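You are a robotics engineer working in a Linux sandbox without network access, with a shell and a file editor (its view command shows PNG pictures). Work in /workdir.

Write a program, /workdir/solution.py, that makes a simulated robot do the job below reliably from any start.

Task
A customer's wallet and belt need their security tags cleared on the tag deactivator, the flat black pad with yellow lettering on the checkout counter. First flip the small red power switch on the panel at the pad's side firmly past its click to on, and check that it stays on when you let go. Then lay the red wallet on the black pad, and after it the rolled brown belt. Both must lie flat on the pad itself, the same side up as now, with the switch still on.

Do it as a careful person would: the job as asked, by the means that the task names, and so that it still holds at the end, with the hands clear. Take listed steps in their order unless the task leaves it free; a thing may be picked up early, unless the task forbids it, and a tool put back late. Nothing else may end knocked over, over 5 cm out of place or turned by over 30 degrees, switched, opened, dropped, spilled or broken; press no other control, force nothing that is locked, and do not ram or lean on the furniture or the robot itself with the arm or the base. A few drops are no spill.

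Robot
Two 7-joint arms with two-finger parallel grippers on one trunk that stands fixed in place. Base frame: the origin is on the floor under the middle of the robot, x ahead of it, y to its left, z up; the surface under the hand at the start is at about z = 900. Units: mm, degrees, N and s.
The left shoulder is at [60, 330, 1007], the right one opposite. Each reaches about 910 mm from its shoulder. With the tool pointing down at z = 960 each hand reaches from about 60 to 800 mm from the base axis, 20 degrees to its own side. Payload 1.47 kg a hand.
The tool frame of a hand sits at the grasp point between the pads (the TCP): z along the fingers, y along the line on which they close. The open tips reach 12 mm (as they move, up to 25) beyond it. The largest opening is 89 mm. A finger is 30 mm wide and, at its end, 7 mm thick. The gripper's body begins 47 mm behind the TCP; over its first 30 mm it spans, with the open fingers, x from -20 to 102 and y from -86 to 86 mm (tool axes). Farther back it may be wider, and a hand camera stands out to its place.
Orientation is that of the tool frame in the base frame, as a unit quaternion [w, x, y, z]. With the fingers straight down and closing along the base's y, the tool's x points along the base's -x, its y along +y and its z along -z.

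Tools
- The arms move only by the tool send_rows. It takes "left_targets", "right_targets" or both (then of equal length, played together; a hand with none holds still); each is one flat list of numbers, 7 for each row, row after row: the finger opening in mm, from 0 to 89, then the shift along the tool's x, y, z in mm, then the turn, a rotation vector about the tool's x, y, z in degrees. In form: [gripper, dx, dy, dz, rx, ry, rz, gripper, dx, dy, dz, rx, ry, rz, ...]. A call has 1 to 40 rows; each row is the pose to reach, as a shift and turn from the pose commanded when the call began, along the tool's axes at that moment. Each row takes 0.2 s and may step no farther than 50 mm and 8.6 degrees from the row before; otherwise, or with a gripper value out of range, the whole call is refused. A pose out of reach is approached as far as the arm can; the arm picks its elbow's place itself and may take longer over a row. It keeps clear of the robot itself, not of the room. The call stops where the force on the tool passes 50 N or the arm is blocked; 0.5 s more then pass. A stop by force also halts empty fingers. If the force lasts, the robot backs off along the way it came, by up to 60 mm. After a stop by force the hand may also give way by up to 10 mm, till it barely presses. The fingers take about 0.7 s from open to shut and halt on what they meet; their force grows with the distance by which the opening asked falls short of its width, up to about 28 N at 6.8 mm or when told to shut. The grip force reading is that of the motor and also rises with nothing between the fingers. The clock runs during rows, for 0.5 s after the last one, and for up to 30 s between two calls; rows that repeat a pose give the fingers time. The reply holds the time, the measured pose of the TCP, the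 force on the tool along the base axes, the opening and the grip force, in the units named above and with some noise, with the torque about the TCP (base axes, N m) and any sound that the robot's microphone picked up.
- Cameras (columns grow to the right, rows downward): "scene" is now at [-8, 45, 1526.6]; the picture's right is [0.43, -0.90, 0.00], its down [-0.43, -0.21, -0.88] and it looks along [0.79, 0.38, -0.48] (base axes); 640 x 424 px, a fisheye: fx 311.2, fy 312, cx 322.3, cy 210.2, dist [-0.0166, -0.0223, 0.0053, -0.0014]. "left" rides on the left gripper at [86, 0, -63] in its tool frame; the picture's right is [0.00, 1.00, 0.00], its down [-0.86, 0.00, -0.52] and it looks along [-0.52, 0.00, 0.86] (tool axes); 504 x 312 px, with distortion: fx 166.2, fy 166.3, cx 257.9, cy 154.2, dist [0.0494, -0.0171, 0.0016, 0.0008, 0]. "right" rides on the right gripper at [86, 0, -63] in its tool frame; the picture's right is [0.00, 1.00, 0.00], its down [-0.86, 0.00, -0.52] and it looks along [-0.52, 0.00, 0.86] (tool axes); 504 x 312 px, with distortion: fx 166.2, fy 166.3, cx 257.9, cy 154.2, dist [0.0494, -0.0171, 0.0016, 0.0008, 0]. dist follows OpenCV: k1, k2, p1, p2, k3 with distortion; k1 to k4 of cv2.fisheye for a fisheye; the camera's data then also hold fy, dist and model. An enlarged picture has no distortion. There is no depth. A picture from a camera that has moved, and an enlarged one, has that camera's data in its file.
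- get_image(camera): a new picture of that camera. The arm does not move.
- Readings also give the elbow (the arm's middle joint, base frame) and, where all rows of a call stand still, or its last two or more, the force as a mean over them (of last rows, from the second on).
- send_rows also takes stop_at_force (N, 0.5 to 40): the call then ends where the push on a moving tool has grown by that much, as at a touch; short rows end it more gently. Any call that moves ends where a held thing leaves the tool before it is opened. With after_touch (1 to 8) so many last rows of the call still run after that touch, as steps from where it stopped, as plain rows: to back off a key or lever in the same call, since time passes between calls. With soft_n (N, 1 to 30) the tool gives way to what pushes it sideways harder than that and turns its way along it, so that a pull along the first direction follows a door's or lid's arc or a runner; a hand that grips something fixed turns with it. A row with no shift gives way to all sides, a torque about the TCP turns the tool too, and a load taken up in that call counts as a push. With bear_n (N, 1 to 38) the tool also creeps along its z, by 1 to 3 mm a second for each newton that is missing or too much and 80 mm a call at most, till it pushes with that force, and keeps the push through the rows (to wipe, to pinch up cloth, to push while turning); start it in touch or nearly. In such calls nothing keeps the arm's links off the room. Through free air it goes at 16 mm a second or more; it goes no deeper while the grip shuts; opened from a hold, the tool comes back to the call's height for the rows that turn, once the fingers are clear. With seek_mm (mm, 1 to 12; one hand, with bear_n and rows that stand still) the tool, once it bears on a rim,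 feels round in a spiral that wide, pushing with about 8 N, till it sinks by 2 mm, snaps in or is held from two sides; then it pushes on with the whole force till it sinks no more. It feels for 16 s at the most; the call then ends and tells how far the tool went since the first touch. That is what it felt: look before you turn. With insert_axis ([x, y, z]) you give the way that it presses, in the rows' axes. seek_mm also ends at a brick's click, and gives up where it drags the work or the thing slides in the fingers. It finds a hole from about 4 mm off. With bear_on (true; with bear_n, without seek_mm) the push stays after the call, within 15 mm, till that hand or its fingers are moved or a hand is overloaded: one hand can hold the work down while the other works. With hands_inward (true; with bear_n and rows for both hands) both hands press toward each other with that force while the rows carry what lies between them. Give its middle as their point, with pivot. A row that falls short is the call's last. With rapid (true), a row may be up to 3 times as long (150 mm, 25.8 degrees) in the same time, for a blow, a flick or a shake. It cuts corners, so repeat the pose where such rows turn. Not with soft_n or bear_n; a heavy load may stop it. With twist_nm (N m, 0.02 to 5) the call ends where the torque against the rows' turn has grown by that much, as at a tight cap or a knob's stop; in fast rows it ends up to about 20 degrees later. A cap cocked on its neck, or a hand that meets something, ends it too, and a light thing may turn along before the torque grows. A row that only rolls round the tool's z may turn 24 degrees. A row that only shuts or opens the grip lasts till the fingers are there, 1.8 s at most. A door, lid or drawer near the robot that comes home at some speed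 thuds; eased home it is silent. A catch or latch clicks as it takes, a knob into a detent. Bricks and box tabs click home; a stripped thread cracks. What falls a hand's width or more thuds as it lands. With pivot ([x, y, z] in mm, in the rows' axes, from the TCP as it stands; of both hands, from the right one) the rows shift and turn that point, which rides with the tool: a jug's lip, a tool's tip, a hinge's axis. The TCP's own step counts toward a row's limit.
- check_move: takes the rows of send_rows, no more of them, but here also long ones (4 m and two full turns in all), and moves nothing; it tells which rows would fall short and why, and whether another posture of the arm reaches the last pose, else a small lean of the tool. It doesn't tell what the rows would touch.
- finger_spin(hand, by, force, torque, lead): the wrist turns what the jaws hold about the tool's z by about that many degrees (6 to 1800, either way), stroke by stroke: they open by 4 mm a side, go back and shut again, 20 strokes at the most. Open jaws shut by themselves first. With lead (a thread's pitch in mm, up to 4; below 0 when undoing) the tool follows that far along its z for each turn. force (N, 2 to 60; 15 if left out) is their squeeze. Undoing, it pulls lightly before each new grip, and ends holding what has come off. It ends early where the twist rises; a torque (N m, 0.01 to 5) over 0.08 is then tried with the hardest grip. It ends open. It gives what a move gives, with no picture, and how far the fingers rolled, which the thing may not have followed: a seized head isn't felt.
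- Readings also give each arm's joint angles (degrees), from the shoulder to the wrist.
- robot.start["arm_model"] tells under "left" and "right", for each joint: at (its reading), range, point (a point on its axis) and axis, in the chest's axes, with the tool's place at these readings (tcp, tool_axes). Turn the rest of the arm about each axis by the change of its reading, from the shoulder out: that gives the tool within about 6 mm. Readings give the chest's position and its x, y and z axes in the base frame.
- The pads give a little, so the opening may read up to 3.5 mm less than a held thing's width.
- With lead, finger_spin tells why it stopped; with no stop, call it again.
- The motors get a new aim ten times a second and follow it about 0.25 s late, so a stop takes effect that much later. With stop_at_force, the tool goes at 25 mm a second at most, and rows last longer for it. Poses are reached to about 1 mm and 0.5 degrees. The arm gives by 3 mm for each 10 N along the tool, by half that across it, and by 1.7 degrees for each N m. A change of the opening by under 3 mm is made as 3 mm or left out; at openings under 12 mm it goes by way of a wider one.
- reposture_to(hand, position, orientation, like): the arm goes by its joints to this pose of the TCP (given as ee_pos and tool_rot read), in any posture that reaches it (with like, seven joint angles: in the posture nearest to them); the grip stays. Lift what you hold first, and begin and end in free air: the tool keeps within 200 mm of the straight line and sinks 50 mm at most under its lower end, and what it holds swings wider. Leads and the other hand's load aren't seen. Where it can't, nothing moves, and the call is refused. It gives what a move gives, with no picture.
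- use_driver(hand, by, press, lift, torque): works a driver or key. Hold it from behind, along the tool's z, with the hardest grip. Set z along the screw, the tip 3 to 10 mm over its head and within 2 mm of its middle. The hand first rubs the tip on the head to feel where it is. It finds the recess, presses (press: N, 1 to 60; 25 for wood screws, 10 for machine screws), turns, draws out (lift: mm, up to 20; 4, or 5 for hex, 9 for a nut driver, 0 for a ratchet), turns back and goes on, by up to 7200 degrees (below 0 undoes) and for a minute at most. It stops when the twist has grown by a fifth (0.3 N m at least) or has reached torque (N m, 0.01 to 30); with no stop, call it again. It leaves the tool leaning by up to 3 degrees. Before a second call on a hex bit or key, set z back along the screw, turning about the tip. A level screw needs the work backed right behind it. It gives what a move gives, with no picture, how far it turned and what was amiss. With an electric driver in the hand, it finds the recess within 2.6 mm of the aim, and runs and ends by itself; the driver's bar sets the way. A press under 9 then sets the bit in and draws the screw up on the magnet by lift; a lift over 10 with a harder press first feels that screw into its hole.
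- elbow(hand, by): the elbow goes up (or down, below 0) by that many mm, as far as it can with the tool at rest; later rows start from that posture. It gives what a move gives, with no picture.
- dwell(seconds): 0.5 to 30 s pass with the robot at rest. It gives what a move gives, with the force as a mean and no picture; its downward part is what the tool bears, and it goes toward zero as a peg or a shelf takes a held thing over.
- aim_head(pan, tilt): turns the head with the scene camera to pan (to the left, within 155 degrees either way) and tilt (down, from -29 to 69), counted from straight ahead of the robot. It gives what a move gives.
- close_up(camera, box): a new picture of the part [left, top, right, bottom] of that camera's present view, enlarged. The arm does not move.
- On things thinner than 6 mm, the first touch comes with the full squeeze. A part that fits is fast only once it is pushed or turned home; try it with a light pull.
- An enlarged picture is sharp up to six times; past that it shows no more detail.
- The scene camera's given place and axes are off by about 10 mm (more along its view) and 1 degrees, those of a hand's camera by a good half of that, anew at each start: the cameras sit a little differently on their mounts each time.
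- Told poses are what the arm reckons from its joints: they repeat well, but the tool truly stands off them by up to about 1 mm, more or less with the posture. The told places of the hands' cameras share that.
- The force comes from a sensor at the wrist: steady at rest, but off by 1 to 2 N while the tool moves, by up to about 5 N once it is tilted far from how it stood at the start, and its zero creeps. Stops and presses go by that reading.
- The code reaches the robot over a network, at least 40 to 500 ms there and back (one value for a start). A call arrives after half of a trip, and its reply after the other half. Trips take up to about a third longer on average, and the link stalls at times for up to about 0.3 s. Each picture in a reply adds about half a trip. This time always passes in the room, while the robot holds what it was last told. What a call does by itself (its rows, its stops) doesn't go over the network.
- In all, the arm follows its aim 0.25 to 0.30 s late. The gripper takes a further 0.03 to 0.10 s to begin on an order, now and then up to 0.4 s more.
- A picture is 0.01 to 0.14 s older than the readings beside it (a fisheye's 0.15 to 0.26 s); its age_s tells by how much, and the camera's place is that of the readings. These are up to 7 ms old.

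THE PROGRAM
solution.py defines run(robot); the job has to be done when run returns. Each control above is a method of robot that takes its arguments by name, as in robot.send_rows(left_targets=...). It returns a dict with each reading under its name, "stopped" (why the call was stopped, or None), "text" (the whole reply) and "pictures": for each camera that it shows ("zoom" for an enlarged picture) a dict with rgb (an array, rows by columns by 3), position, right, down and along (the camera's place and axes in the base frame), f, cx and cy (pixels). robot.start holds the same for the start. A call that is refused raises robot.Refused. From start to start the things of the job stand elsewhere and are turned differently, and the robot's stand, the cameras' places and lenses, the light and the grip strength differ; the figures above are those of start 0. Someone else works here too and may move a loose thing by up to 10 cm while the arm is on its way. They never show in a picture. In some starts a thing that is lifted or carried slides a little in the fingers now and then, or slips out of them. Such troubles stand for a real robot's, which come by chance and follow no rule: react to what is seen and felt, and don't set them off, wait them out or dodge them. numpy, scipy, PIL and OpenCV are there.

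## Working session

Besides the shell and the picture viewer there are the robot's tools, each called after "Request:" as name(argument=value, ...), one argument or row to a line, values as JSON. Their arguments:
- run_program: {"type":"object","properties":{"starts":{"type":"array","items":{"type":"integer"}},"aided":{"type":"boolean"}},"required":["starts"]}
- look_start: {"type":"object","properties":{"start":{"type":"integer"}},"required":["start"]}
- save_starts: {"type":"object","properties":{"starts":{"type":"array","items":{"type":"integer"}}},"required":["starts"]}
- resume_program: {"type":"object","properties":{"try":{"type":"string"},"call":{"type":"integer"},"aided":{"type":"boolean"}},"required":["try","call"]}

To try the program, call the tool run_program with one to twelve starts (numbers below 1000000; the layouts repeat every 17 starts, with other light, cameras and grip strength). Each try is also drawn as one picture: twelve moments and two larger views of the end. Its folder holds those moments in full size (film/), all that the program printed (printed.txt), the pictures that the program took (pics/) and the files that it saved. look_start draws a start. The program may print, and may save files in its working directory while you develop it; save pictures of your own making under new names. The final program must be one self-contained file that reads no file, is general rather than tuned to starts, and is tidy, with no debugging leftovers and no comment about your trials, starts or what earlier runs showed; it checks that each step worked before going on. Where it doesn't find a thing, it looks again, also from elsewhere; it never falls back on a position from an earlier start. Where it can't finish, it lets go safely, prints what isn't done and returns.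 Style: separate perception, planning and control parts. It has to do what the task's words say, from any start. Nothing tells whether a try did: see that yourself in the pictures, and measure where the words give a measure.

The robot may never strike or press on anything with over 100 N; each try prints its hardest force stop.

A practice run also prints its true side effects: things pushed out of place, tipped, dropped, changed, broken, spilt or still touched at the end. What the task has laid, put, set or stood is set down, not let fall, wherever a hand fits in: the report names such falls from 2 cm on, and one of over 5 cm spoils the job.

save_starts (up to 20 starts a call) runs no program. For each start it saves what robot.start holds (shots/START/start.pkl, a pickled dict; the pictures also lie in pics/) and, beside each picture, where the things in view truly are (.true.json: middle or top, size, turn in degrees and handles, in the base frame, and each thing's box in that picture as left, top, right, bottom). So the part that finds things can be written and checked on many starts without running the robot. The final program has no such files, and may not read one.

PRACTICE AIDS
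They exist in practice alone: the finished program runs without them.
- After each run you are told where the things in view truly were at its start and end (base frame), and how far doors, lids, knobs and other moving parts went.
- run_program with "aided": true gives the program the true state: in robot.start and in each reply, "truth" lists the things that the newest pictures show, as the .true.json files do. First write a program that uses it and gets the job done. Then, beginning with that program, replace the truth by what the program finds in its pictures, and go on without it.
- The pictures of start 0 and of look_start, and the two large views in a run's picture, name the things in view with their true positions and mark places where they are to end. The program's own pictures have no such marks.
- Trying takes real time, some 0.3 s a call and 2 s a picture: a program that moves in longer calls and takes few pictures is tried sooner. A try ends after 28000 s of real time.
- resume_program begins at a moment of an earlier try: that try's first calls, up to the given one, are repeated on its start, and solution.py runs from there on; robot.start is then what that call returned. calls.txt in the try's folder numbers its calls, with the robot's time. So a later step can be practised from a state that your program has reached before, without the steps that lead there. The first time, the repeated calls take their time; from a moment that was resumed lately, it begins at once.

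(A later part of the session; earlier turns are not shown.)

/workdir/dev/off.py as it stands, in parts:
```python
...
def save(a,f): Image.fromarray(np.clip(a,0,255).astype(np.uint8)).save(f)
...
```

Request:
run_program(
  starts=[2010,2011,2012,2013,2014,2015,2016,2017],
)

```text
start 2010: the program ran to its end; ended at 132 s after 77 calls; force stops 0; side effects: none; picture: runs/036_start2010/film.png
truly, at the start (base frame, mm): tagged wallet middle [393.0, 166.0, 909.0], turned -124.0 degrees; tag deactivator pad top [760.0, 30.0, 922.0], turned -90.0 degrees; tagged belt middle [586.0, -107.0, 917.0], turned -50.0 degrees; priced polish tin middle [550.0, 104.0, 912.0], turned -90.0 degrees
truly, at the end (base frame, mm): tag deactivator power switch middle [716.0, -145.0, 964.0], turned to 25.0 degrees (shut -25.0, open 25.0); tagged wallet middle [733.0, -2.0, 931.0], turned 171.0 degrees; tag deactivator pad top [760.0, 30.0, 922.0], turned -90.0 degrees; tagged belt middle [716.0, 116.0, 939.0], turned -69.0 degrees; cash register clear key middle [517.0, -660.0, 1057.0], slid to -0.0 (shut 0.0, open 5.0); priced polish tin middle [550.0, 104.0, 912.0], turned -90.0 degrees
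truly, parts that move: cash register clear key slides from 0 (shut) to 5 (open) mm: -0 at the start, -0 to -0 on the way, -0 at the end; tag deactivator power switch turns from -25 (shut) to 25 (open) degrees: -25 at the start, -25 to 25 on the way, 25 at the end
Done: the switch is on, and the wallet and the belt lie on the pad.

start 2011: the program ran to its end; ended at 133 s after 76 calls; force stops 0; side effects: none; picture: runs/036_start2011/film.png
truly, at the start (base frame, mm): tagged wallet middle [313.0, 148.0, 909.0], turned -100.0 degrees; tag deactivator pad top [760.0, 30.0, 922.0], turned -90.0 degrees; tagged belt middle [560.0, 56.0, 917.0], turned -9.0 degrees
truly, at the end (base frame, mm): tag deactivator power switch middle [716.0, -145.0, 964.0], turned to 25.0 degrees (shut -25.0, open 25.0); tagged wallet middle [725.0, -16.0, 931.0], turned -100.0 degrees; tag deactivator pad top [760.0, 30.0, 922.0], turned -90.0 degrees; tagged belt middle [718.0, 117.0, 939.0], turned -19.0 degrees; priced polish tin middle [550.0, 206.0, 912.0], turned -90.0 degrees; cash register clear key middle [517.0, -660.0, 1057.0], slid to -0.0 (shut 0.0, open 5.0)
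truly, parts that move: cash register clear key slides from 0 (shut) to 5 (open) mm: -0 at the start, -0 to -0 on the way, -0 at the end; tag deactivator power switch turns from -25 (shut) to 25 (open) degrees: -25 at the start, -25 to 25 on the way, 25 at the end
Done: the switch is on, and the wallet and the belt lie on the pad.

start 2012: the program ran to its end; ended at 115 s after 75 calls; force stops 0; side effects: none; picture: runs/036_start2012/film.png
truly, at the start (base frame, mm): tagged wallet middle [535.0, -24.0, 909.0], turned 90.0 degrees; tag deactivator pad top [760.0, 30.0, 922.0], turned -90.0 degrees; tagged belt middle [374.0, -33.0, 917.0], turned 4.0 degrees; priced polish tin middle [550.0, 119.0, 912.0], turned -90.0 degrees
truly, at the end (base frame, mm): tag deactivator power switch middle [716.0, -145.0, 964.0], turned to 25.0 degrees (shut -25.0, open 25.0); tagged wallet middle [724.0, -14.0, 931.0], turned 81.0 degrees; tag deactivator pad top [760.0, 30.0, 922.0], turned -90.0 degrees; tagged belt middle [717.0, 119.0, 939.0], turned 35.0 degrees; cash register clear key middle [517.0, -660.0, 1057.0], slid to -0.0 (shut 0.0, open 5.0); priced polish tin middle [550.0, 119.0, 912.0], turned -90.0 degrees
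truly, parts that move: cash register clear key slides from 0 (shut) to 5 (open) mm: -0 at the start, -0 to -0 on the way, -0 at the end; tag deactivator power switch turns from -25 (shut) to 25 (open) degrees: -25 at the start, -25 to 25 on the way, 25 at the end
Done: the switch is on, and the wallet and the belt lie on the pad.

start 2013: the program ran to its end; ended at 117 s after 75 calls; force stops 0; side effects: none; picture: runs/036_start2013/film.png
truly, at the start (base frame, mm): tagged wallet middle [465.0, -70.0, 909.0], turned 133.0 degrees; tag deactivator pad top [760.0, 30.0, 922.0], turned -90.0 degrees; tagged belt middle [313.0, -63.0, 917.0], turned -7.0 degrees; priced polish tin middle [513.0, 170.0, 912.0], turned -90.0 degrees
truly, at the end (base frame, mm): tag deactivator power switch middle [716.0, -145.0, 964.0], turned to 25.0 degrees (shut -25.0, open 25.0); tagged wallet middle [733.0, -4.0, 931.0], turned 171.0 degrees; tag deactivator pad top [760.0, 30.0, 922.0], turned -90.0 degrees; tagged belt middle [718.0, 116.0, 939.0], turned 33.0 degrees; priced polish tin middle [513.0, 170.0, 912.0], turned -90.0 degrees; cash register clear key middle [517.0, -660.0, 1057.0], slid to -0.0 (shut 0.0, open 5.0)
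truly, parts that move: cash register clear key slides from 0 (shut) to 5 (open) mm: -0 at the start, -0 to -0 on the way, -0 at the end; tag deactivator power switch turns from -25 (shut) to 25 (open) degrees: -25 at the start, -25 to 25 on the way, 25 at the end
Done: the switch is on, and the wallet and the belt lie on the pad.

start 2014: the program ran to its end; ended at 153 s after 86 calls; force stops 0; side effects: none; picture: runs/036_start2014/film.png
truly, at the start (base frame, mm): tagged wallet middle [410.0, 224.0, 909.0], turned 15.0 degrees; tag deactivator pad top [760.0, 130.0, 922.0], turned -90.0 degrees; tagged belt middle [453.0, 33.0, 917.0], turned -153.0 degrees; priced polish tin middle [550.0, 224.0, 912.0], turned -90.0 degrees
truly, at the end (base frame, mm): tag deactivator power switch middle [716.0, -45.0, 964.0], turned to 25.0 degrees (shut -25.0, open 25.0); tagged wallet middle [733.0, 98.0, 931.0], turned -10.0 degrees; tag deactivator pad top [760.0, 130.0, 922.0], turned -90.0 degrees; tagged belt middle [718.0, 216.0, 939.0], turned -166.0 degrees; cash register clear key middle [517.0, -560.0, 1057.0], slid to -0.0 (shut 0.0, open 5.0); priced polish tin middle [550.0, 224.0, 912.0], turned -90.0 degrees; cash register drawer middle [424.0, -650.0, 931.0], slid to 0.0 (shut 0.0, open 260.0)
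truly, parts that move: cash register clear key slides from 0 (shut) to 5 (open) mm: -0 at the start, -0 to -0 on the way, -0 at the end; cash register drawer slides from 0 (shut) to 260 (open) mm: 0 at the start, 0 to 0 on the way, 0 at the end; tag deactivator power switch turns from -25 (shut) to 25 (open) degrees: -25 at the start, -25 to 25 on the way, 25 at the end; cash register cash key slides from 0 (shut) to 5 (open) mm: -0 at the start, -0 to -0 on the way, -0 at the end
Setback, with 'lay the wallet on the pad' to do: the hands' cameras do not show it
Done: the switch is on, and the wallet and the belt lie on the pad.

start 2015: the program ran to its end; ended at 141 s after 75 calls; force stops 0; side effects: none; picture: runs/036_start2015/film.png
truly, at the start (base frame, mm): tagged wallet middle [548.0, -57.0, 909.0], turned -117.0 degrees; tag deactivator pad top [760.0, 30.0, 922.0], turned -90.0 degrees; tagged belt middle [352.0, -120.0, 917.0], turned 51.0 degrees; priced polish tin middle [550.0, 95.0, 912.0], turned -90.0 degrees
truly, at the end (base frame, mm): tag deactivator power switch middle [716.0, -145.0, 964.0], turned to 25.0 degrees (shut -25.0, open 25.0); tagged wallet middle [725.0, -14.0, 931.0], turned -100.0 degrees; tag deactivator pad top [760.0, 30.0, 922.0], turned -90.0 degrees; tagged belt middle [718.0, 116.0, 939.0], turned 81.0 degrees; cash register clear key middle [517.0, -660.0, 1057.0], slid to -0.0 (shut 0.0, open 5.0); priced polish tin middle [550.0, 95.0, 912.0], turned -90.0 degrees
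truly, parts that move: cash register clear key slides from 0 (shut) to 5 (open) mm: -0 at the start, -0 to -0 on the way, -0 at the end; tag deactivator power switch turns from -25 (shut) to 25 (open) degrees: -25 at the start, -25 to 25 on the way, 25 at the end
Done: the switch is on, and the wallet and the belt lie on the pad.

start 2016: the program ran to its end; ended at 133 s after 75 calls; force stops 0; side effects: none; picture: runs/036_start2016/film.png
truly, at the start (base frame, mm): tagged wallet middle [388.0, -45.0, 909.0], turned -38.0 degrees; tag deactivator pad top [760.0, -20.0, 922.0], turned -90.0 degrees; tagged belt middle [564.0, -45.0, 917.0], turned 107.0 degrees; priced polish tin middle [490.0, 120.0, 912.0], turned -90.0 degrees
truly, at the end (base frame, mm): tag deactivator power switch middle [716.0, -195.0, 964.0], turned to 25.0 degrees (shut -25.0, open 25.0); tagged wallet middle [736.0, -52.0, 931.0], turned -9.0 degrees; tag deactivator pad top [760.0, -20.0, 922.0], turned -90.0 degrees; tagged belt middle [716.0, 68.0, 939.0], turned 102.0 degrees; priced polish tin middle [490.0, 120.0, 912.0], turned -90.0 degrees; cash register clear key middle [517.0, -710.0, 1057.0], slid to -0.0 (shut 0.0, open 5.0)
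truly, parts that move: cash register clear key slides from 0 (shut) to 5 (open) mm: -0 at the start, -0 to -0 on the way, -0 at the end; tag deactivator power switch turns from -25 (shut) to 25 (open) degrees: -25 at the start, -25 to 25 on the way, 25 at the end
Done: the switch is on, and the wallet and the belt lie on the pad.

start 2017: the program ran to its end; ended at 124 s after 75 calls; force stops 0; side effects: none; picture: runs/036_start2017/film.png
truly, at the start (base frame, mm): tag deactivator power switch middle [754.0, -95.0, 964.0], turned to -25.0 degrees (shut -25.0, open 25.0); tagged wallet middle [363.0, 104.0, 909.0], turned 134.0 degrees; tag deactivator pad top [810.0, 80.0, 922.0], turned -90.0 degrees; tagged belt middle [618.0, -97.0, 917.0], turned -60.0 degrees
truly, at the end (base frame, mm): tag deactivator power switch middle [766.0, -95.0, 964.0], turned to 25.0 degrees (shut -25.0, open 25.0); tagged wallet middle [775.0, 37.0, 931.0], turned 81.0 degrees; tag deactivator pad top [810.0, 80.0, 922.0], turned -90.0 degrees; tagged belt middle [768.0, 168.0, 939.0], turned -56.0 degrees
truly, parts that move: tag deactivator power switch turns from -25 (shut) to 25 (open) degrees: -25 at the start, -25 to 25 on the way, 25 at the end; cash register clear key slides from 0 (shut) to 5 (open) mm: -0 at the start, -0 to -0 on the way, -0 at the end
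Done: the switch is on, and the wallet and the belt lie on the pad.
```

```bash
cd /workdir && cat > dev/margins.py <<'EOF'
import numpy as np
rows = {
2010: ((760,30),(733,-2,171),(716,116)),
2011: ((760,30),(725,-16,-100),(718,117)),
2012: ((760,30),(724,-14,81),(717,119)),
2013: ((760,30),(733,-4,171),(718,116)),
2014: ((760,130),(733,98,-10),(718,216)),
2015: ((760,30),(725,-14,-100),(718,116)),
2016: ((760,-20),(736,-52,-9),(716,68)),
2017: ((810,80),(775,37,81),(768,168))}
for s,(p,w,b) in rows.items():
    a=np.radians(w[2]); R=np.array([[np.cos(a),-np.sin(a)],[np.sin(a),np.cos(a)]])
    c=np.array([[sx*57,sy*45] for sx in(-1,1) for sy in(-1,1)])@R.T+w[:2]-np.array(p)
    wm=min((105-abs(c[:,0])).min(),(145-abs(c[:,1])).min())
    d=np.array(b)-p; bm=min(105-abs(d[0]),145-abs(d[1]))-47
    l=np.abs((np.array(b)-w[:2])@R)-(57,45); gap=np.linalg.norm(np.maximum(l,0))-47
    print(s,'wallet margin %.0f belt margin %.0f gap %.0f'%(wm,bm,gap))
EOF
python3 dev/margins.py; ls runs/035_start2002 runs/035_start2002/pics | head -80; cat runs/035_start2002/printed.txt; cat runs/035_start2002/calls.txt | cut -c1-200 | sed -n 30,100p
```

```text
2010 wallet margin 15 belt margin 12 gap 22
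2011 wallet margin 16 belt margin 11 gap 26
2012 wallet margin 16 belt margin 9 gap 26
2013 wallet margin 15 belt margin 12 gap 24
2014 wallet margin 14 belt margin 12 gap 22
2015 wallet margin 16 belt margin 12 gap 23
2016 wallet margin 18 belt margin 10 gap 23
2017 wallet margin 17 belt margin 10 gap 24
runs/035_start2002:
calls.txt
film
film.png
pics
printed.txt
solution.py

runs/035_start2002/pics:
000_left.json
000_left.png
000_right.json
000_right.png
000_scene.json
000_scene.png
006_scene.json
006_scene.png
007_zoom.json
007_zoom.png
009_left.json
009_left.png
010_right.json
010_right.png
013_left.json
013_left.png
014_right.json
014_right.png
016_left.json
016_left.png
017_right.json
017_right.png
020_left.json
020_left.png
021_right.json
021_right.png
025_scene.json
025_scene.png
026_zoom.json
026_zoom.png
028_right.json
028_right.png
042_scene.json
042_scene.png
043_zoom.json
043_zoom.png
047_left.json
047_left.png
049_right.json
049_right.png
062_scene.json
062_scene.png
063_zoom.json
063_zoom.png
067_left.json
067_left.png
068_right.json
068_right.png
087_scene.json
087_scene.png
088_zoom.json
088_zoom.png
092_left.json
092_left.png
095_left.json
095_left.png
112_scene.json
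112_scene.png
113_zoom.json
113_zoom.png
Setback, with 'lay the wallet on the pad' to do: it is not held
Done: the switch is on, and the wallet and the belt lie on the pad.
30 49.9 s send_rows
31 51.3 s send_rows
32 54.1 s send_rows
33 55.2 s aim_head
34 55.4 s get_image
35 55.6 s close_up
36 56.9 s elbow
37 57.1 s check_move
38 60.3 s send_rows
39 60.4 s get_image
40 60.6 s get_image
41 62.5 s send_rows
42 63.4 s send_rows
43 65.8 s send_rows
44 67.9 s send_rows
45 69.7 s send_rows
46 71.2 s send_rows
47 72.6 s send_rows
48 75.5 s send_rows
49 76.7 s aim_head
50 76.8 s get_image
51 77.0 s close_up
52 78.3 s elbow
53 78.5 s check_move
54 81.5 s send_rows
55 81.7 s get_image
56 81.8 s get_image
57 83.7 s send_rows
58 84.7 s send_rows
59 87.4 s send_rows
60 89.5 s send_rows
61 91.4 s send_rows
62 94.0 s send_rows
63 96.7 s send_rows
64 98.6 s send_rows
65 100.4 s send_rows
66 101.9 s send_rows
67 103.3 s send_rows
68 106.9 s send_rows
69 108.1 s aim_head
70 108.2 s get_image
71 108.4 s close_up
72 109.9 s elbow
73 110.2 s check_move
74 112.9 s send_rows
75 113.0 s get_image
76 116.3 s send_rows
77 116.5 s get_image
78 119.5 s send_rows
79 120.4 s send_rows
80 123.0 s send_rows
81 125.1 s send_rows
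82 126.9 s send_rows
83 130.2 s send_rows
84 132.7 s send_rows
85 136.3 s send_rows
86 138.2 s send_rows
87 139.6 s send_rows
88 141.1 s send_rows
89 144.1 s send_rows
90 145.3 s aim_head
91 145.4 s get_image
92 145.6 s close_up
```

View /workdir/runs/036_start2014/film.png

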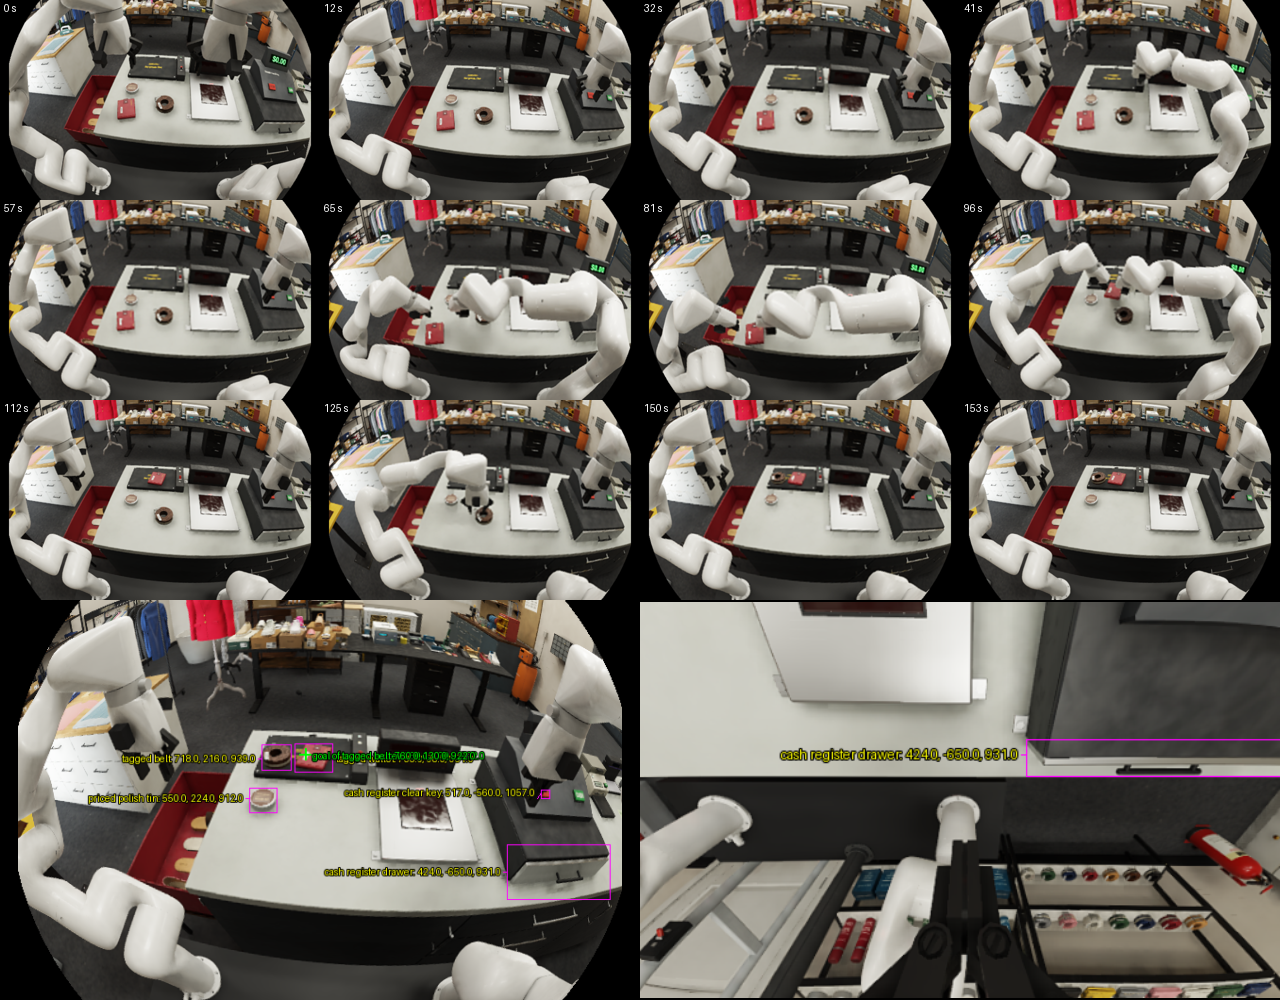

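```bash
cd /workdir && cat > dev/sheet_setbacks.py <<'EOF'
import glob, sys, os
from PIL import Image, ImageDraw
runs = sys.argv[2:]
W,H = 380,230
rows=[]
for r in runs:
    z = sorted(glob.glob(f'runs/{r}/pics/*_zoom.png'))[2:]
    rows.append((r,z))
n=max(len(z) for _,z in rows)
im=Image.new('RGB',(W*n,H*len(rows)))
d=ImageDraw.Draw(im)
for i,(r,z) in enumerate(rows):
    for j,f in enumerate(z):
        im.paste(Image.open(f).resize((W,H)),(j*W,i*H))
        d.text((j*W+4,i*H+4),r[-4:]+' '+os.path.basename(f),fill=(255,255,0))
im.save(sys.argv[1])
EOF
python3 dev/sheet_setbacks.py dev/sb_a.png 035_start2002 035_start2003 035_start2009 035_start2007; python3 dev/sheet_setbacks.py dev/sb_b.png 035_start2005 035_start2008 036_start2014; for s in 2002 2003 2005 2007 2008 2009; do echo $s; cat runs/035_start$s/printed.txt; done
```

```text
2002
Setback, with 'lay the wallet on the pad' to do: it is not held
Done: the switch is on, and the wallet and the belt lie on the pad.
2003
Setback, with 'lay the wallet on the pad' to do: the fingers met something on their way down
Done: the switch is on, and the wallet and the belt lie on the pad.
2005
Setback, with 'lay the wallet on the pad' to do: the hands' cameras do not show it
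Done: the switch is on, and the wallet and the belt lie on the pad.
2007
Setback, with 'lay the belt on the pad' to do: it is not held
Done: the switch is on, and the wallet and the belt lie on the pad.
2008
Setback, with 'lay the wallet on the pad' to do: it has been moved
Done: the switch is on, and the wallet and the belt lie on the pad.
2009
Setback, with 'lay the wallet on the pad' to do: the fingers met something on their way down
Done: the switch is on, and the wallet and the belt lie on the pad.
```

View /workdir/dev/sb_a.png

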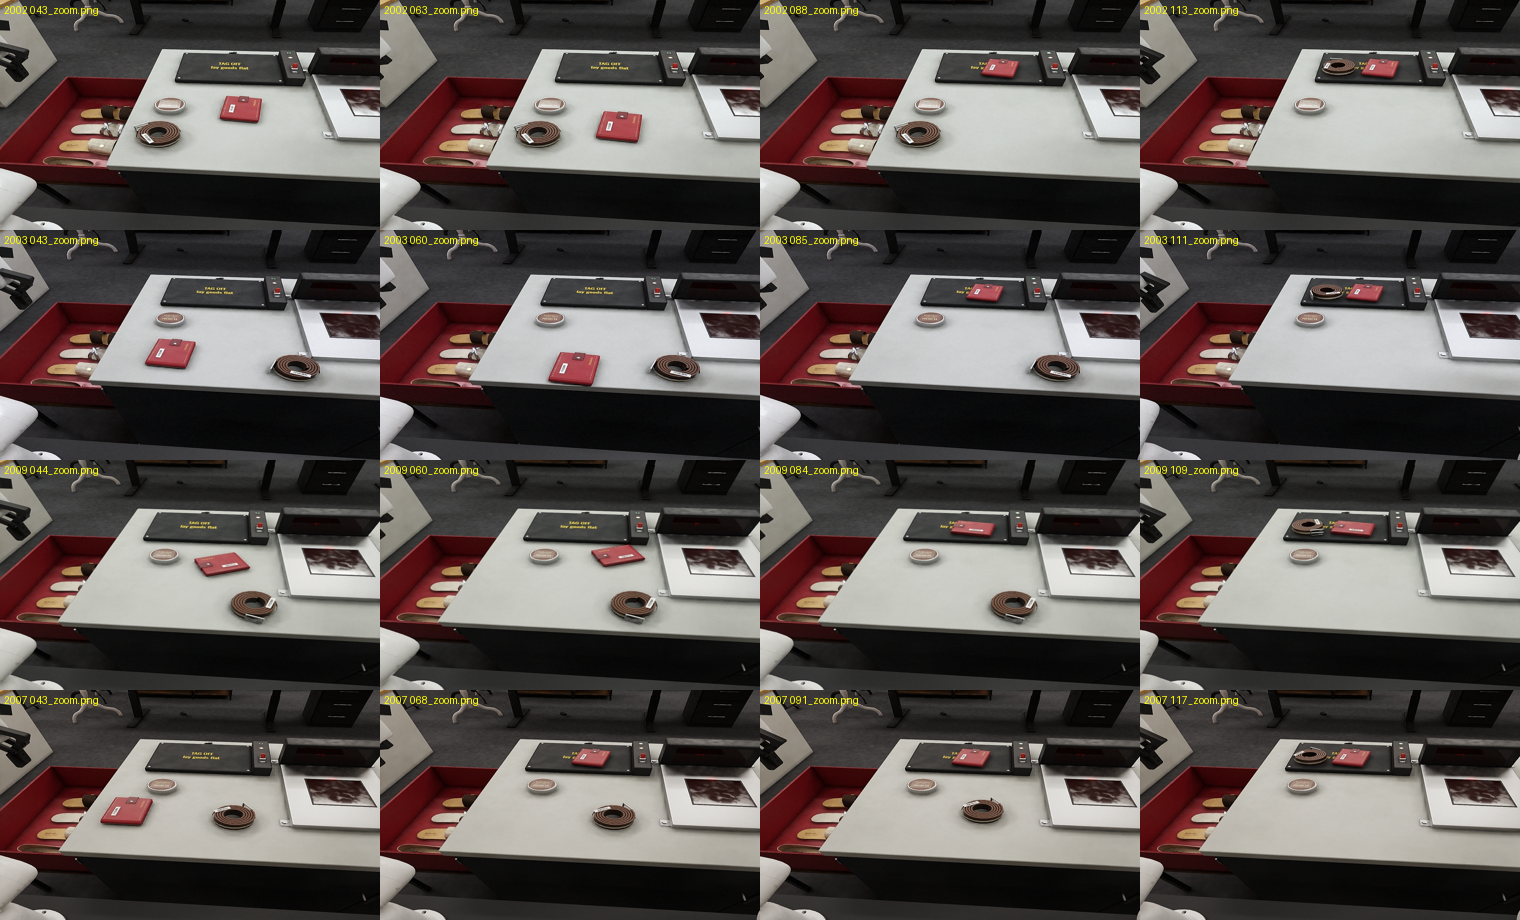

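View /workdir/dev/sb_b.png

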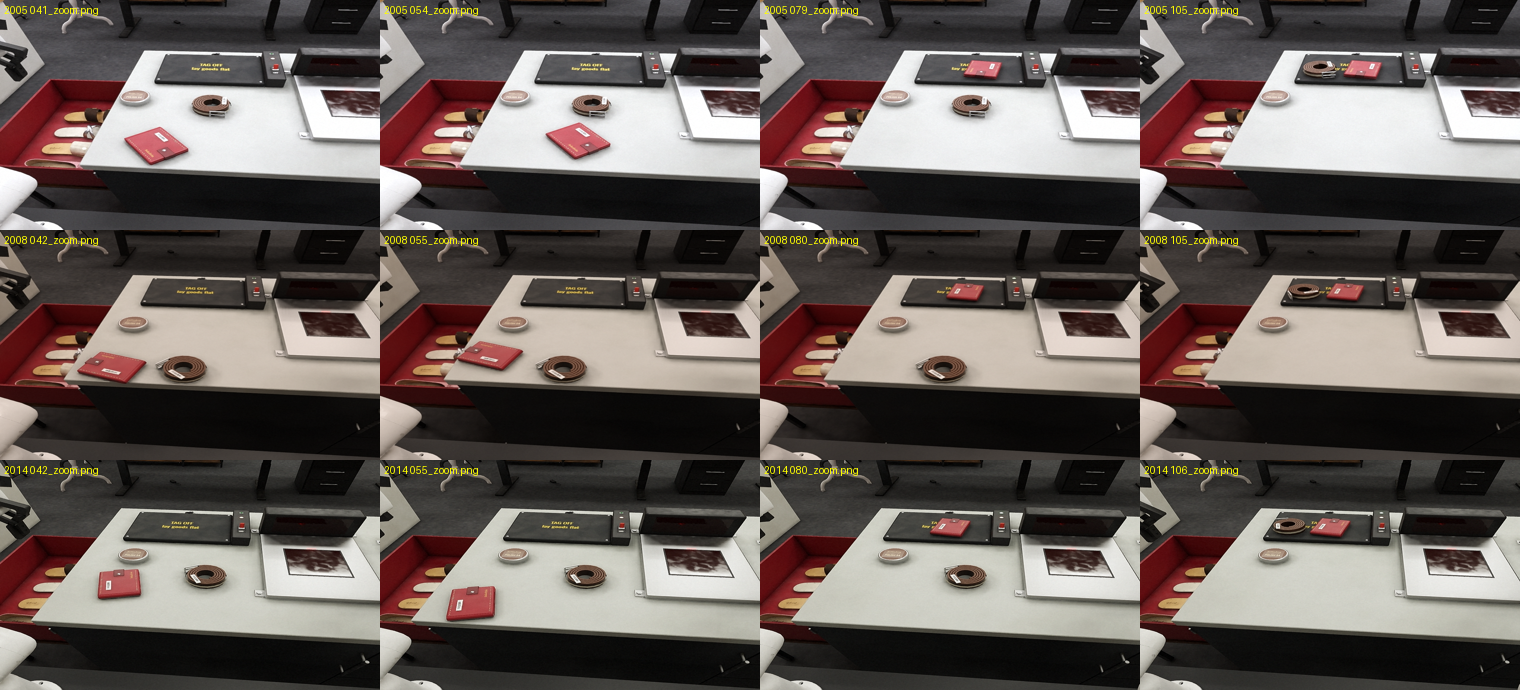

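```bash
cd /workdir && sed -n 52,76p runs/035_start2007/calls.txt | tr '\n' ';'; echo; ls runs/035_start2007/film runs/035_start2002/film
```

```text
52 92.9 s send_rows;53 94.2 s aim_head;54 94.5 s get_image;55 94.8 s close_up;56 96.5 s elbow;57 96.8 s check_move;58 100.2 s send_rows;59 100.5 s get_image;60 104.0 s send_rows;61 104.3 s get_image;62 107.6 s send_rows;63 108.6 s send_rows;64 111.4 s send_rows;65 113.6 s send_rows;66 115.5 s send_rows;67 117.0 s send_rows;68 119.2 s send_rows;69 120.8 s send_rows;70 122.2 s send_rows;71 125.5 s send_rows;72 126.8 s aim_head;73 127.1 s get_image;74 127.5 s close_up;75 129.2 s elbow;76 129.5 s check_move;
runs/035_start2002/film:
00_0s.png
01_18s.png
02_30s.png
03_43s.png
04_54s.png
05_66s.png
06_77s.png
07_87s.png
08_100s.png
09_116s.png
10_130s.png
11_146s.png

runs/035_start2007/film:
00_0s.png
01_18s.png
02_31s.png
03_46s.png
04_59s.png
05_72s.png
06_93s.png
07_100s.png
08_121s.png
09_141s.png
10_158s.png
11_169s.png
```

Request:
run_program(
  starts=[310007,417731,523459,629183,734911,840637,946363,152089,257813,363541,469267,574993],
)

```text
start 310007: the program ran to its end; ended at 226 s after 113 calls; force stops 0; side effects: none; picture: runs/037_start310007/film.png
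truly, at the start (base frame, mm): tagged wallet middle [409.0, 227.0, 909.0], turned -79.0 degrees; tag deactivator pad top [760.0, 80.0, 922.0], turned -90.0 degrees; tagged belt middle [580.0, 14.0, 917.0], turned -6.0 degrees
truly, at the end (base frame, mm): tag deactivator power switch middle [716.0, -95.0, 964.0], turned to 25.0 degrees (shut -25.0, open 25.0); tagged wallet middle [733.0, 48.0, 931.0], turned 171.0 degrees; tag deactivator pad top [760.0, 80.0, 922.0], turned -90.0 degrees; tagged belt middle [717.0, 166.0, 939.0], turned -68.0 degrees; cash register clear key middle [517.0, -610.0, 1057.0], slid to -0.0 (shut 0.0, open 5.0); priced polish tin middle [587.0, 220.0, 912.0], turned -90.0 degrees; cash register drawer middle [424.0, -700.0, 931.0], slid to 0.0 (shut 0.0, open 260.0)
truly, parts that move: cash register clear key slides from 0 (shut) to 5 (open) mm: -0 at the start, -0 to -0 on the way, -0 at the end; cash register drawer slides from 0 (shut) to 260 (open) mm: 0 at the start, 0 to 0 on the way, 0 at the end; tag deactivator power switch turns from -25 (shut) to 25 (open) degrees: -25 at the start, -25 to 25 on the way, 25 at the end
Setback, with 'lay the belt on the pad' to do: it is not held
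Setback, with 'lay the belt on the pad' to do: it is not held
Done: the switch is on, and the wallet and the belt lie on the pad.

start 417731: the program ran to its end; ended at 158 s after 89 calls; force stops 0; side effects: none; picture: runs/037_start417731/film.png
truly, at the start (base frame, mm): tag deactivator power switch middle [704.0, -145.0, 964.0], turned to -25.0 degrees (shut -25.0, open 25.0); tagged wallet middle [465.0, -70.0, 909.0], turned 133.0 degrees; tag deactivator pad top [760.0, 30.0, 922.0], turned -90.0 degrees; tagged belt middle [313.0, -63.0, 917.0], turned -7.0 degrees; priced polish tin middle [513.0, 170.0, 912.0], turned -90.0 degrees
truly, at the end (base frame, mm): tag deactivator power switch middle [716.0, -145.0, 964.0], turned to 25.0 degrees (shut -25.0, open 25.0); tagged wallet middle [724.0, -14.0, 931.0], turned 81.0 degrees; tag deactivator pad top [760.0, 30.0, 922.0], turned -90.0 degrees; tagged belt middle [718.0, 118.0, 939.0], turned 33.0 degrees; priced polish tin middle [513.0, 170.0, 912.0], turned -90.0 degrees; cash register clear key middle [517.0, -660.0, 1057.0], slid to -0.0 (shut 0.0, open 5.0)
truly, parts that move: tag deactivator power switch turns from -25 (shut) to 25 (open) degrees: -25 at the start, -25 to 25 on the way, 25 at the end; cash register clear key slides from 0 (shut) to 5 (open) mm: -0 at the start, -0 to -0 on the way, -0 at the end
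Setback, with 'lay the wallet on the pad' to do: the fingers met something on their way down
Done: the switch is on, and the wallet and the belt lie on the pad.

start 523459: the program ran to its end; ended at 123 s after 77 calls; force stops 0; side effects: none; picture: runs/037_start523459/film.png
truly, at the start (base frame, mm): tag deactivator power switch middle [704.0, -95.0, 964.0], turned to -25.0 degrees (shut -25.0, open 25.0); tagged wallet middle [409.0, 227.0, 909.0], turned -79.0 degrees; tag deactivator pad top [760.0, 80.0, 922.0], turned -90.0 degrees; tagged belt middle [580.0, 14.0, 917.0], turned -6.0 degrees; priced polish tin middle [587.0, 220.0, 912.0], turned -90.0 degrees
truly, at the end (base frame, mm): tag deactivator power switch middle [716.0, -95.0, 964.0], turned to 25.0 degrees (shut -25.0, open 25.0); tagged wallet middle [733.0, 49.0, 931.0], turned 169.0 degrees; tag deactivator pad top [760.0, 80.0, 922.0], turned -90.0 degrees; tagged belt middle [718.0, 168.0, 939.0], turned -29.0 degrees; cash register clear key middle [517.0, -610.0, 1057.0], slid to -0.0 (shut 0.0, open 5.0); priced polish tin middle [587.0, 220.0, 912.0], turned -90.0 degrees
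truly, parts that move: tag deactivator power switch turns from -25 (shut) to 25 (open) degrees: -25 at the start, -25 to 25 on the way, 25 at the end; cash register clear key slides from 0 (shut) to 5 (open) mm: -0 at the start, -0 to -0 on the way, -0 at the end; cash register drawer slides from 0 (shut) to 260 (open) mm: 0 at the start, 0 to 0 on the way, 0 at the end
Done: the switch is on, and the wallet and the belt lie on the pad.

start 629183: the program ran to its end; ended at 125 s after 75 calls; force stops 0; side effects: none; picture: runs/037_start629183/film.png
truly, at the start (base frame, mm): tag deactivator power switch middle [704.0, -195.0, 964.0], turned to -25.0 degrees (shut -25.0, open 25.0); tagged wallet middle [503.0, -53.0, 909.0], turned -7.0 degrees; tag deactivator pad top [760.0, -20.0, 922.0], turned -90.0 degrees; tagged belt middle [366.0, 124.0, 917.0], turned -144.0 degrees; priced polish tin middle [502.0, 120.0, 912.0], turned -90.0 degrees
truly, at the end (base frame, mm): tag deactivator power switch middle [716.0, -195.0, 964.0], turned to 25.0 degrees (shut -25.0, open 25.0); tagged wallet middle [734.0, -51.0, 931.0], turned -10.0 degrees; tag deactivator pad top [760.0, -20.0, 922.0], turned -90.0 degrees; tagged belt middle [718.0, 66.0, 939.0], turned 172.0 degrees; priced polish tin middle [502.0, 120.0, 912.0], turned -90.0 degrees; cash register clear key middle [517.0, -710.0, 1057.0], slid to -0.0 (shut 0.0, open 5.0)
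truly, parts that move: tag deactivator power switch turns from -25 (shut) to 25 (open) degrees: -25 at the start, -25 to 25 on the way, 25 at the end; cash register clear key slides from 0 (shut) to 5 (open) mm: -0 at the start, -0 to -0 on the way, -0 at the end
Done: the switch is on, and the wallet and the belt lie on the pad.

start 734911: the program ran to its end; ended at 160 s after 91 calls; force stops 0; side effects: none; picture: runs/037_start734911/film.png
truly, at the start (base frame, mm): tag deactivator power switch middle [704.0, -95.0, 964.0], turned to -25.0 degrees (shut -25.0, open 25.0); tagged wallet middle [419.0, 215.0, 909.0], turned -1.0 degrees; tag deactivator pad top [760.0, 80.0, 922.0], turned -90.0 degrees; tagged belt middle [406.0, -25.0, 917.0], turned 123.0 degrees; priced polish tin middle [550.0, 161.0, 912.0], turned -90.0 degrees
truly, at the end (base frame, mm): tag deactivator power switch middle [716.0, -95.0, 964.0], turned to 25.0 degrees (shut -25.0, open 25.0); tagged wallet middle [735.0, 48.0, 931.0], turned -10.0 degrees; tag deactivator pad top [760.0, 80.0, 922.0], turned -90.0 degrees; tagged belt middle [717.0, 166.0, 939.0], turned 156.0 degrees; cash register clear key middle [517.0, -610.0, 1057.0], slid to -0.0 (shut 0.0, open 5.0); priced polish tin middle [550.0, 161.0, 912.0], turned -90.0 degrees; cash register drawer middle [424.0, -700.0, 931.0], slid to 0.0 (shut 0.0, open 260.0)
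truly, parts that move: tag deactivator power switch turns from -25 (shut) to 25 (open) degrees: -25 at the start, -25 to 25 on the way, 25 at the end; cash register clear key slides from 0 (shut) to 5 (open) mm: -0 at the start, -0 to -0 on the way, -0 at the end; cash register drawer slides from 0 (shut) to 260 (open) mm: 0 at the start, 0 to 0 on the way, 0 at the end
Setback, with 'lay the wallet on the pad' to do: it is not held
Done: the switch is on, and the wallet and the belt lie on the pad.

start 840637: the program ran to its end; ended at 120 s after 77 calls; force stops 0; side effects: none; picture: runs/037_start840637/film.png
truly, at the start (base frame, mm): tag deactivator power switch middle [704.0, -145.0, 964.0], turned to -25.0 degrees (shut -25.0, open 25.0); tagged wallet middle [393.0, 166.0, 909.0], turned -124.0 degrees; tag deactivator pad top [760.0, 30.0, 922.0], turned -90.0 degrees; tagged belt middle [586.0, -107.0, 917.0], turned -50.0 degrees; priced polish tin middle [550.0, 104.0, 912.0], turned -90.0 degrees
truly, at the end (base frame, mm): tag deactivator power switch middle [716.0, -145.0, 964.0], turned to 25.0 degrees (shut -25.0, open 25.0); tagged wallet middle [731.0, -3.0, 931.0], turned 170.0 degrees; tag deactivator pad top [760.0, 30.0, 922.0], turned -90.0 degrees; tagged belt middle [717.0, 117.0, 939.0], turned -70.0 degrees; cash register clear key middle [517.0, -660.0, 1057.0], slid to -0.0 (shut 0.0, open 5.0); priced polish tin middle [550.0, 104.0, 912.0], turned -90.0 degrees
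truly, parts that move: tag deactivator power switch turns from -25 (shut) to 25 (open) degrees: -25 at the start, -25 to 25 on the way, 25 at the end; cash register clear key slides from 0 (shut) to 5 (open) mm: -0 at the start, -0 to -0 on the way, -0 at the end
Done: the switch is on, and the wallet and the belt lie on the pad.

start 946363: the program ran to its end; ended at 129 s after 75 calls; force stops 0; side effects: none; picture: runs/037_start946363/film.png
truly, at the start (base frame, mm): tag deactivator power switch middle [704.0, -145.0, 964.0], turned to -25.0 degrees (shut -25.0, open 25.0); tagged wallet middle [465.0, -70.0, 909.0], turned 133.0 degrees; tag deactivator pad top [760.0, 30.0, 922.0], turned -90.0 degrees; tagged belt middle [313.0, -63.0, 917.0], turned -7.0 degrees; priced polish tin middle [513.0, 170.0, 912.0], turned -90.0 degrees
truly, at the end (base frame, mm): tag deactivator power switch middle [716.0, -145.0, 964.0], turned to 25.0 degrees (shut -25.0, open 25.0); tagged wallet middle [734.0, -2.0, 931.0], turned 171.0 degrees; tag deactivator pad top [760.0, 30.0, 922.0], turned -90.0 degrees; tagged belt middle [717.0, 116.0, 939.0], turned 33.0 degrees; priced polish tin middle [513.0, 170.0, 912.0], turned -90.0 degrees; cash register clear key middle [517.0, -660.0, 1057.0], slid to -0.0 (shut 0.0, open 5.0)
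truly, parts that move: tag deactivator power switch turns from -25 (shut) to 25 (open) degrees: -25 at the start, -25 to 25 on the way, 25 at the end; cash register clear key slides from 0 (shut) to 5 (open) mm: -0 at the start, -0 to -0 on the way, -0 at the end
Done: the switch is on, and the wallet and the belt lie on the pad.

start 152089: the program ran to its end; ended at 127 s after 75 calls; force stops 0; side effects: none; picture: runs/037_start152089/film.png
truly, at the start (base frame, mm): tagged wallet middle [465.0, -70.0, 909.0], turned 133.0 degrees; tag deactivator pad top [760.0, 30.0, 922.0], turned -90.0 degrees; tagged belt middle [313.0, -63.0, 917.0], turned -7.0 degrees; priced polish tin middle [513.0, 170.0, 912.0], turned -90.0 degrees
truly, at the end (base frame, mm): tag deactivator power switch middle [716.0, -145.0, 964.0], turned to 25.0 degrees (shut -25.0, open 25.0); tagged wallet middle [735.0, -3.0, 931.0], turned 171.0 degrees; tag deactivator pad top [760.0, 30.0, 922.0], turned -90.0 degrees; tagged belt middle [720.0, 118.0, 939.0], turned 34.0 degrees; priced polish tin middle [513.0, 170.0, 912.0], turned -90.0 degrees; cash register clear key middle [517.0, -660.0, 1057.0], slid to -0.0 (shut 0.0, open 5.0)
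truly, parts that move: cash register clear key slides from 0 (shut) to 5 (open) mm: -0 at the start, -0 to -0 on the way, -0 at the end; tag deactivator power switch turns from -25 (shut) to 25 (open) degrees: -25 at the start, -25 to 25 on the way, 25 at the end
Done: the switch is on, and the wallet and the belt lie on the pad.

start 257813: the program ran to its end; ended at 127 s after 75 calls; force stops 0; side effects: none; picture: runs/037_start257813/film.png
truly, at the start (base frame, mm): tag deactivator power switch middle [704.0, -45.0, 964.0], turned to -25.0 degrees (shut -25.0, open 25.0); tagged wallet middle [410.0, 224.0, 909.0], turned 15.0 degrees; tag deactivator pad top [760.0, 130.0, 922.0], turned -90.0 degrees; tagged belt middle [453.0, 33.0, 917.0], turned -153.0 degrees; priced polish tin middle [550.0, 224.0, 912.0], turned -90.0 degrees
truly, at the end (base frame, mm): tag deactivator power switch middle [716.0, -45.0, 964.0], turned to 25.0 degrees (shut -25.0, open 25.0); tagged wallet middle [735.0, 99.0, 931.0], turned -11.0 degrees; tag deactivator pad top [760.0, 130.0, 922.0], turned -90.0 degrees; tagged belt middle [719.0, 217.0, 939.0], turned -165.0 degrees; cash register clear key middle [517.0, -560.0, 1057.0], slid to -0.0 (shut 0.0, open 5.0); priced polish tin middle [550.0, 224.0, 912.0], turned -90.0 degrees; cash register drawer middle [424.0, -650.0, 931.0], slid to 0.0 (shut 0.0, open 260.0)
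truly, parts that move: tag deactivator power switch turns from -25 (shut) to 25 (open) degrees: -25 at the start, -25 to 25 on the way, 25 at the end; cash register clear key slides from 0 (shut) to 5 (open) mm: -0 at the start, -0 to -0 on the way, -0 at the end; cash register drawer slides from 0 (shut) to 260 (open) mm: 0 at the start, 0 to 0 on the way, 0 at the end
Done: the switch is on, and the wallet and the belt lie on the pad.

start 363541: the program ran to its end; ended at 141 s after 93 calls; force stops 0; side effects: none; picture: runs/037_start363541/film.png
truly, at the start (base frame, mm): tagged wallet middle [503.0, -53.0, 909.0], turned -7.0 degrees; tag deactivator pad top [760.0, -20.0, 922.0], turned -90.0 degrees; tagged belt middle [366.0, 124.0, 917.0], turned -144.0 degrees; priced polish tin middle [502.0, 120.0, 912.0], turned -90.0 degrees
truly, at the end (base frame, mm): tag deactivator power switch middle [716.0, -195.0, 964.0], turned to 25.0 degrees (shut -25.0, open 25.0); tagged wallet middle [733.0, -52.0, 931.0], turned -9.0 degrees; tag deactivator pad top [760.0, -20.0, 922.0], turned -90.0 degrees; tagged belt middle [718.0, 67.0, 939.0], turned 172.0 degrees; priced polish tin middle [502.0, 120.0, 912.0], turned -90.0 degrees; cash register clear key middle [517.0, -710.0, 1057.0], slid to -0.0 (shut 0.0, open 5.0)
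truly, parts that move: cash register clear key slides from 0 (shut) to 5 (open) mm: -0 at the start, -0 to -0 on the way, -0 at the end; tag deactivator power switch turns from -25 (shut) to 25 (open) degrees: -25 at the start, -25 to 25 on the way, 25 at the end
Setback, with 'lay the belt on the pad' to do: the fingers did not take the belt's wall
Done: the switch is on, and the wallet and the belt lie on the pad.

start 469267: the program ran to its end; ended at 134 s after 75 calls; force stops 0; side effects: none; picture: runs/037_start469267/film.png
truly, at the start (base frame, mm): tagged wallet middle [333.0, 122.0, 909.0], turned -141.0 degrees; tag deactivator pad top [760.0, 30.0, 922.0], turned -90.0 degrees; tagged belt middle [518.0, 17.0, 917.0], turned -1.0 degrees; cash register clear key middle [517.0, -660.0, 1057.0], slid to -0.0 (shut 0.0, open 5.0); cash register drawer middle [424.0, -750.0, 931.0], slid to 0.0 (shut 0.0, open 260.0); priced polish tin middle [550.0, 210.0, 912.0], turned -90.0 degrees; cash register cash key middle [517.0, -840.0, 1057.0], slid to -0.0 (shut 0.0, open 5.0)
truly, at the end (base frame, mm): tag deactivator power switch middle [716.0, -145.0, 964.0], turned to 25.0 degrees (shut -25.0, open 25.0); tagged wallet middle [733.0, -2.0, 931.0], turned 170.0 degrees; tag deactivator pad top [760.0, 30.0, 922.0], turned -90.0 degrees; tagged belt middle [719.0, 118.0, 939.0], turned 16.0 degrees; priced polish tin middle [550.0, 210.0, 912.0], turned -90.0 degrees; cash register clear key middle [517.0, -660.0, 1057.0], slid to -0.0 (shut 0.0, open 5.0)
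truly, parts that move: cash register clear key slides from 0 (shut) to 5 (open) mm: -0 at the start, -0 to -0 on the way, -0 at the end; cash register drawer slides from 0 (shut) to 260 (open) mm: 0 at the start, 0 to 0 on the way, 0 at the end; cash register cash key slides from 0 (shut) to 5 (open) mm: -0 at the start, -0 to -0 on the way, -0 at the end; tag deactivator power switch turns from -25 (shut) to 25 (open) degrees: -25 at the start, -25 to 25 on the way, 25 at the end
Done: the switch is on, and the wallet and the belt lie on the pad.

start 574993: the program ran to its end; ended at 142 s after 76 calls; force stops 0; side effects: none; picture: runs/037_start574993/film.png
truly, at the start (base frame, mm): tagged wallet middle [356.0, 221.0, 909.0], turned 73.0 degrees; tag deactivator pad top [810.0, 80.0, 922.0], turned -90.0 degrees; tagged belt middle [354.0, 69.0, 917.0], turned -133.0 degrees
truly, at the end (base frame, mm): tag deactivator power switch middle [766.0, -95.0, 964.0], turned to 25.0 degrees (shut -25.0, open 25.0); tagged wallet middle [785.0, 47.0, 931.0], turned -8.0 degrees; tag deactivator pad top [810.0, 80.0, 922.0], turned -90.0 degrees; tagged belt middle [768.0, 168.0, 939.0], turned -60.0 degrees; priced polish tin middle [568.0, 220.0, 912.0], turned -90.0 degrees
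truly, parts that move: cash register clear key slides from 0 (shut) to 5 (open) mm: -0 at the start, -0 to -0 on the way, -0 at the end; tag deactivator power switch turns from -25 (shut) to 25 (open) degrees: -25 at the start, -25 to 25 on the way, 25 at the end
Done: the switch is on, and the wallet and the belt lie on the pad.
```

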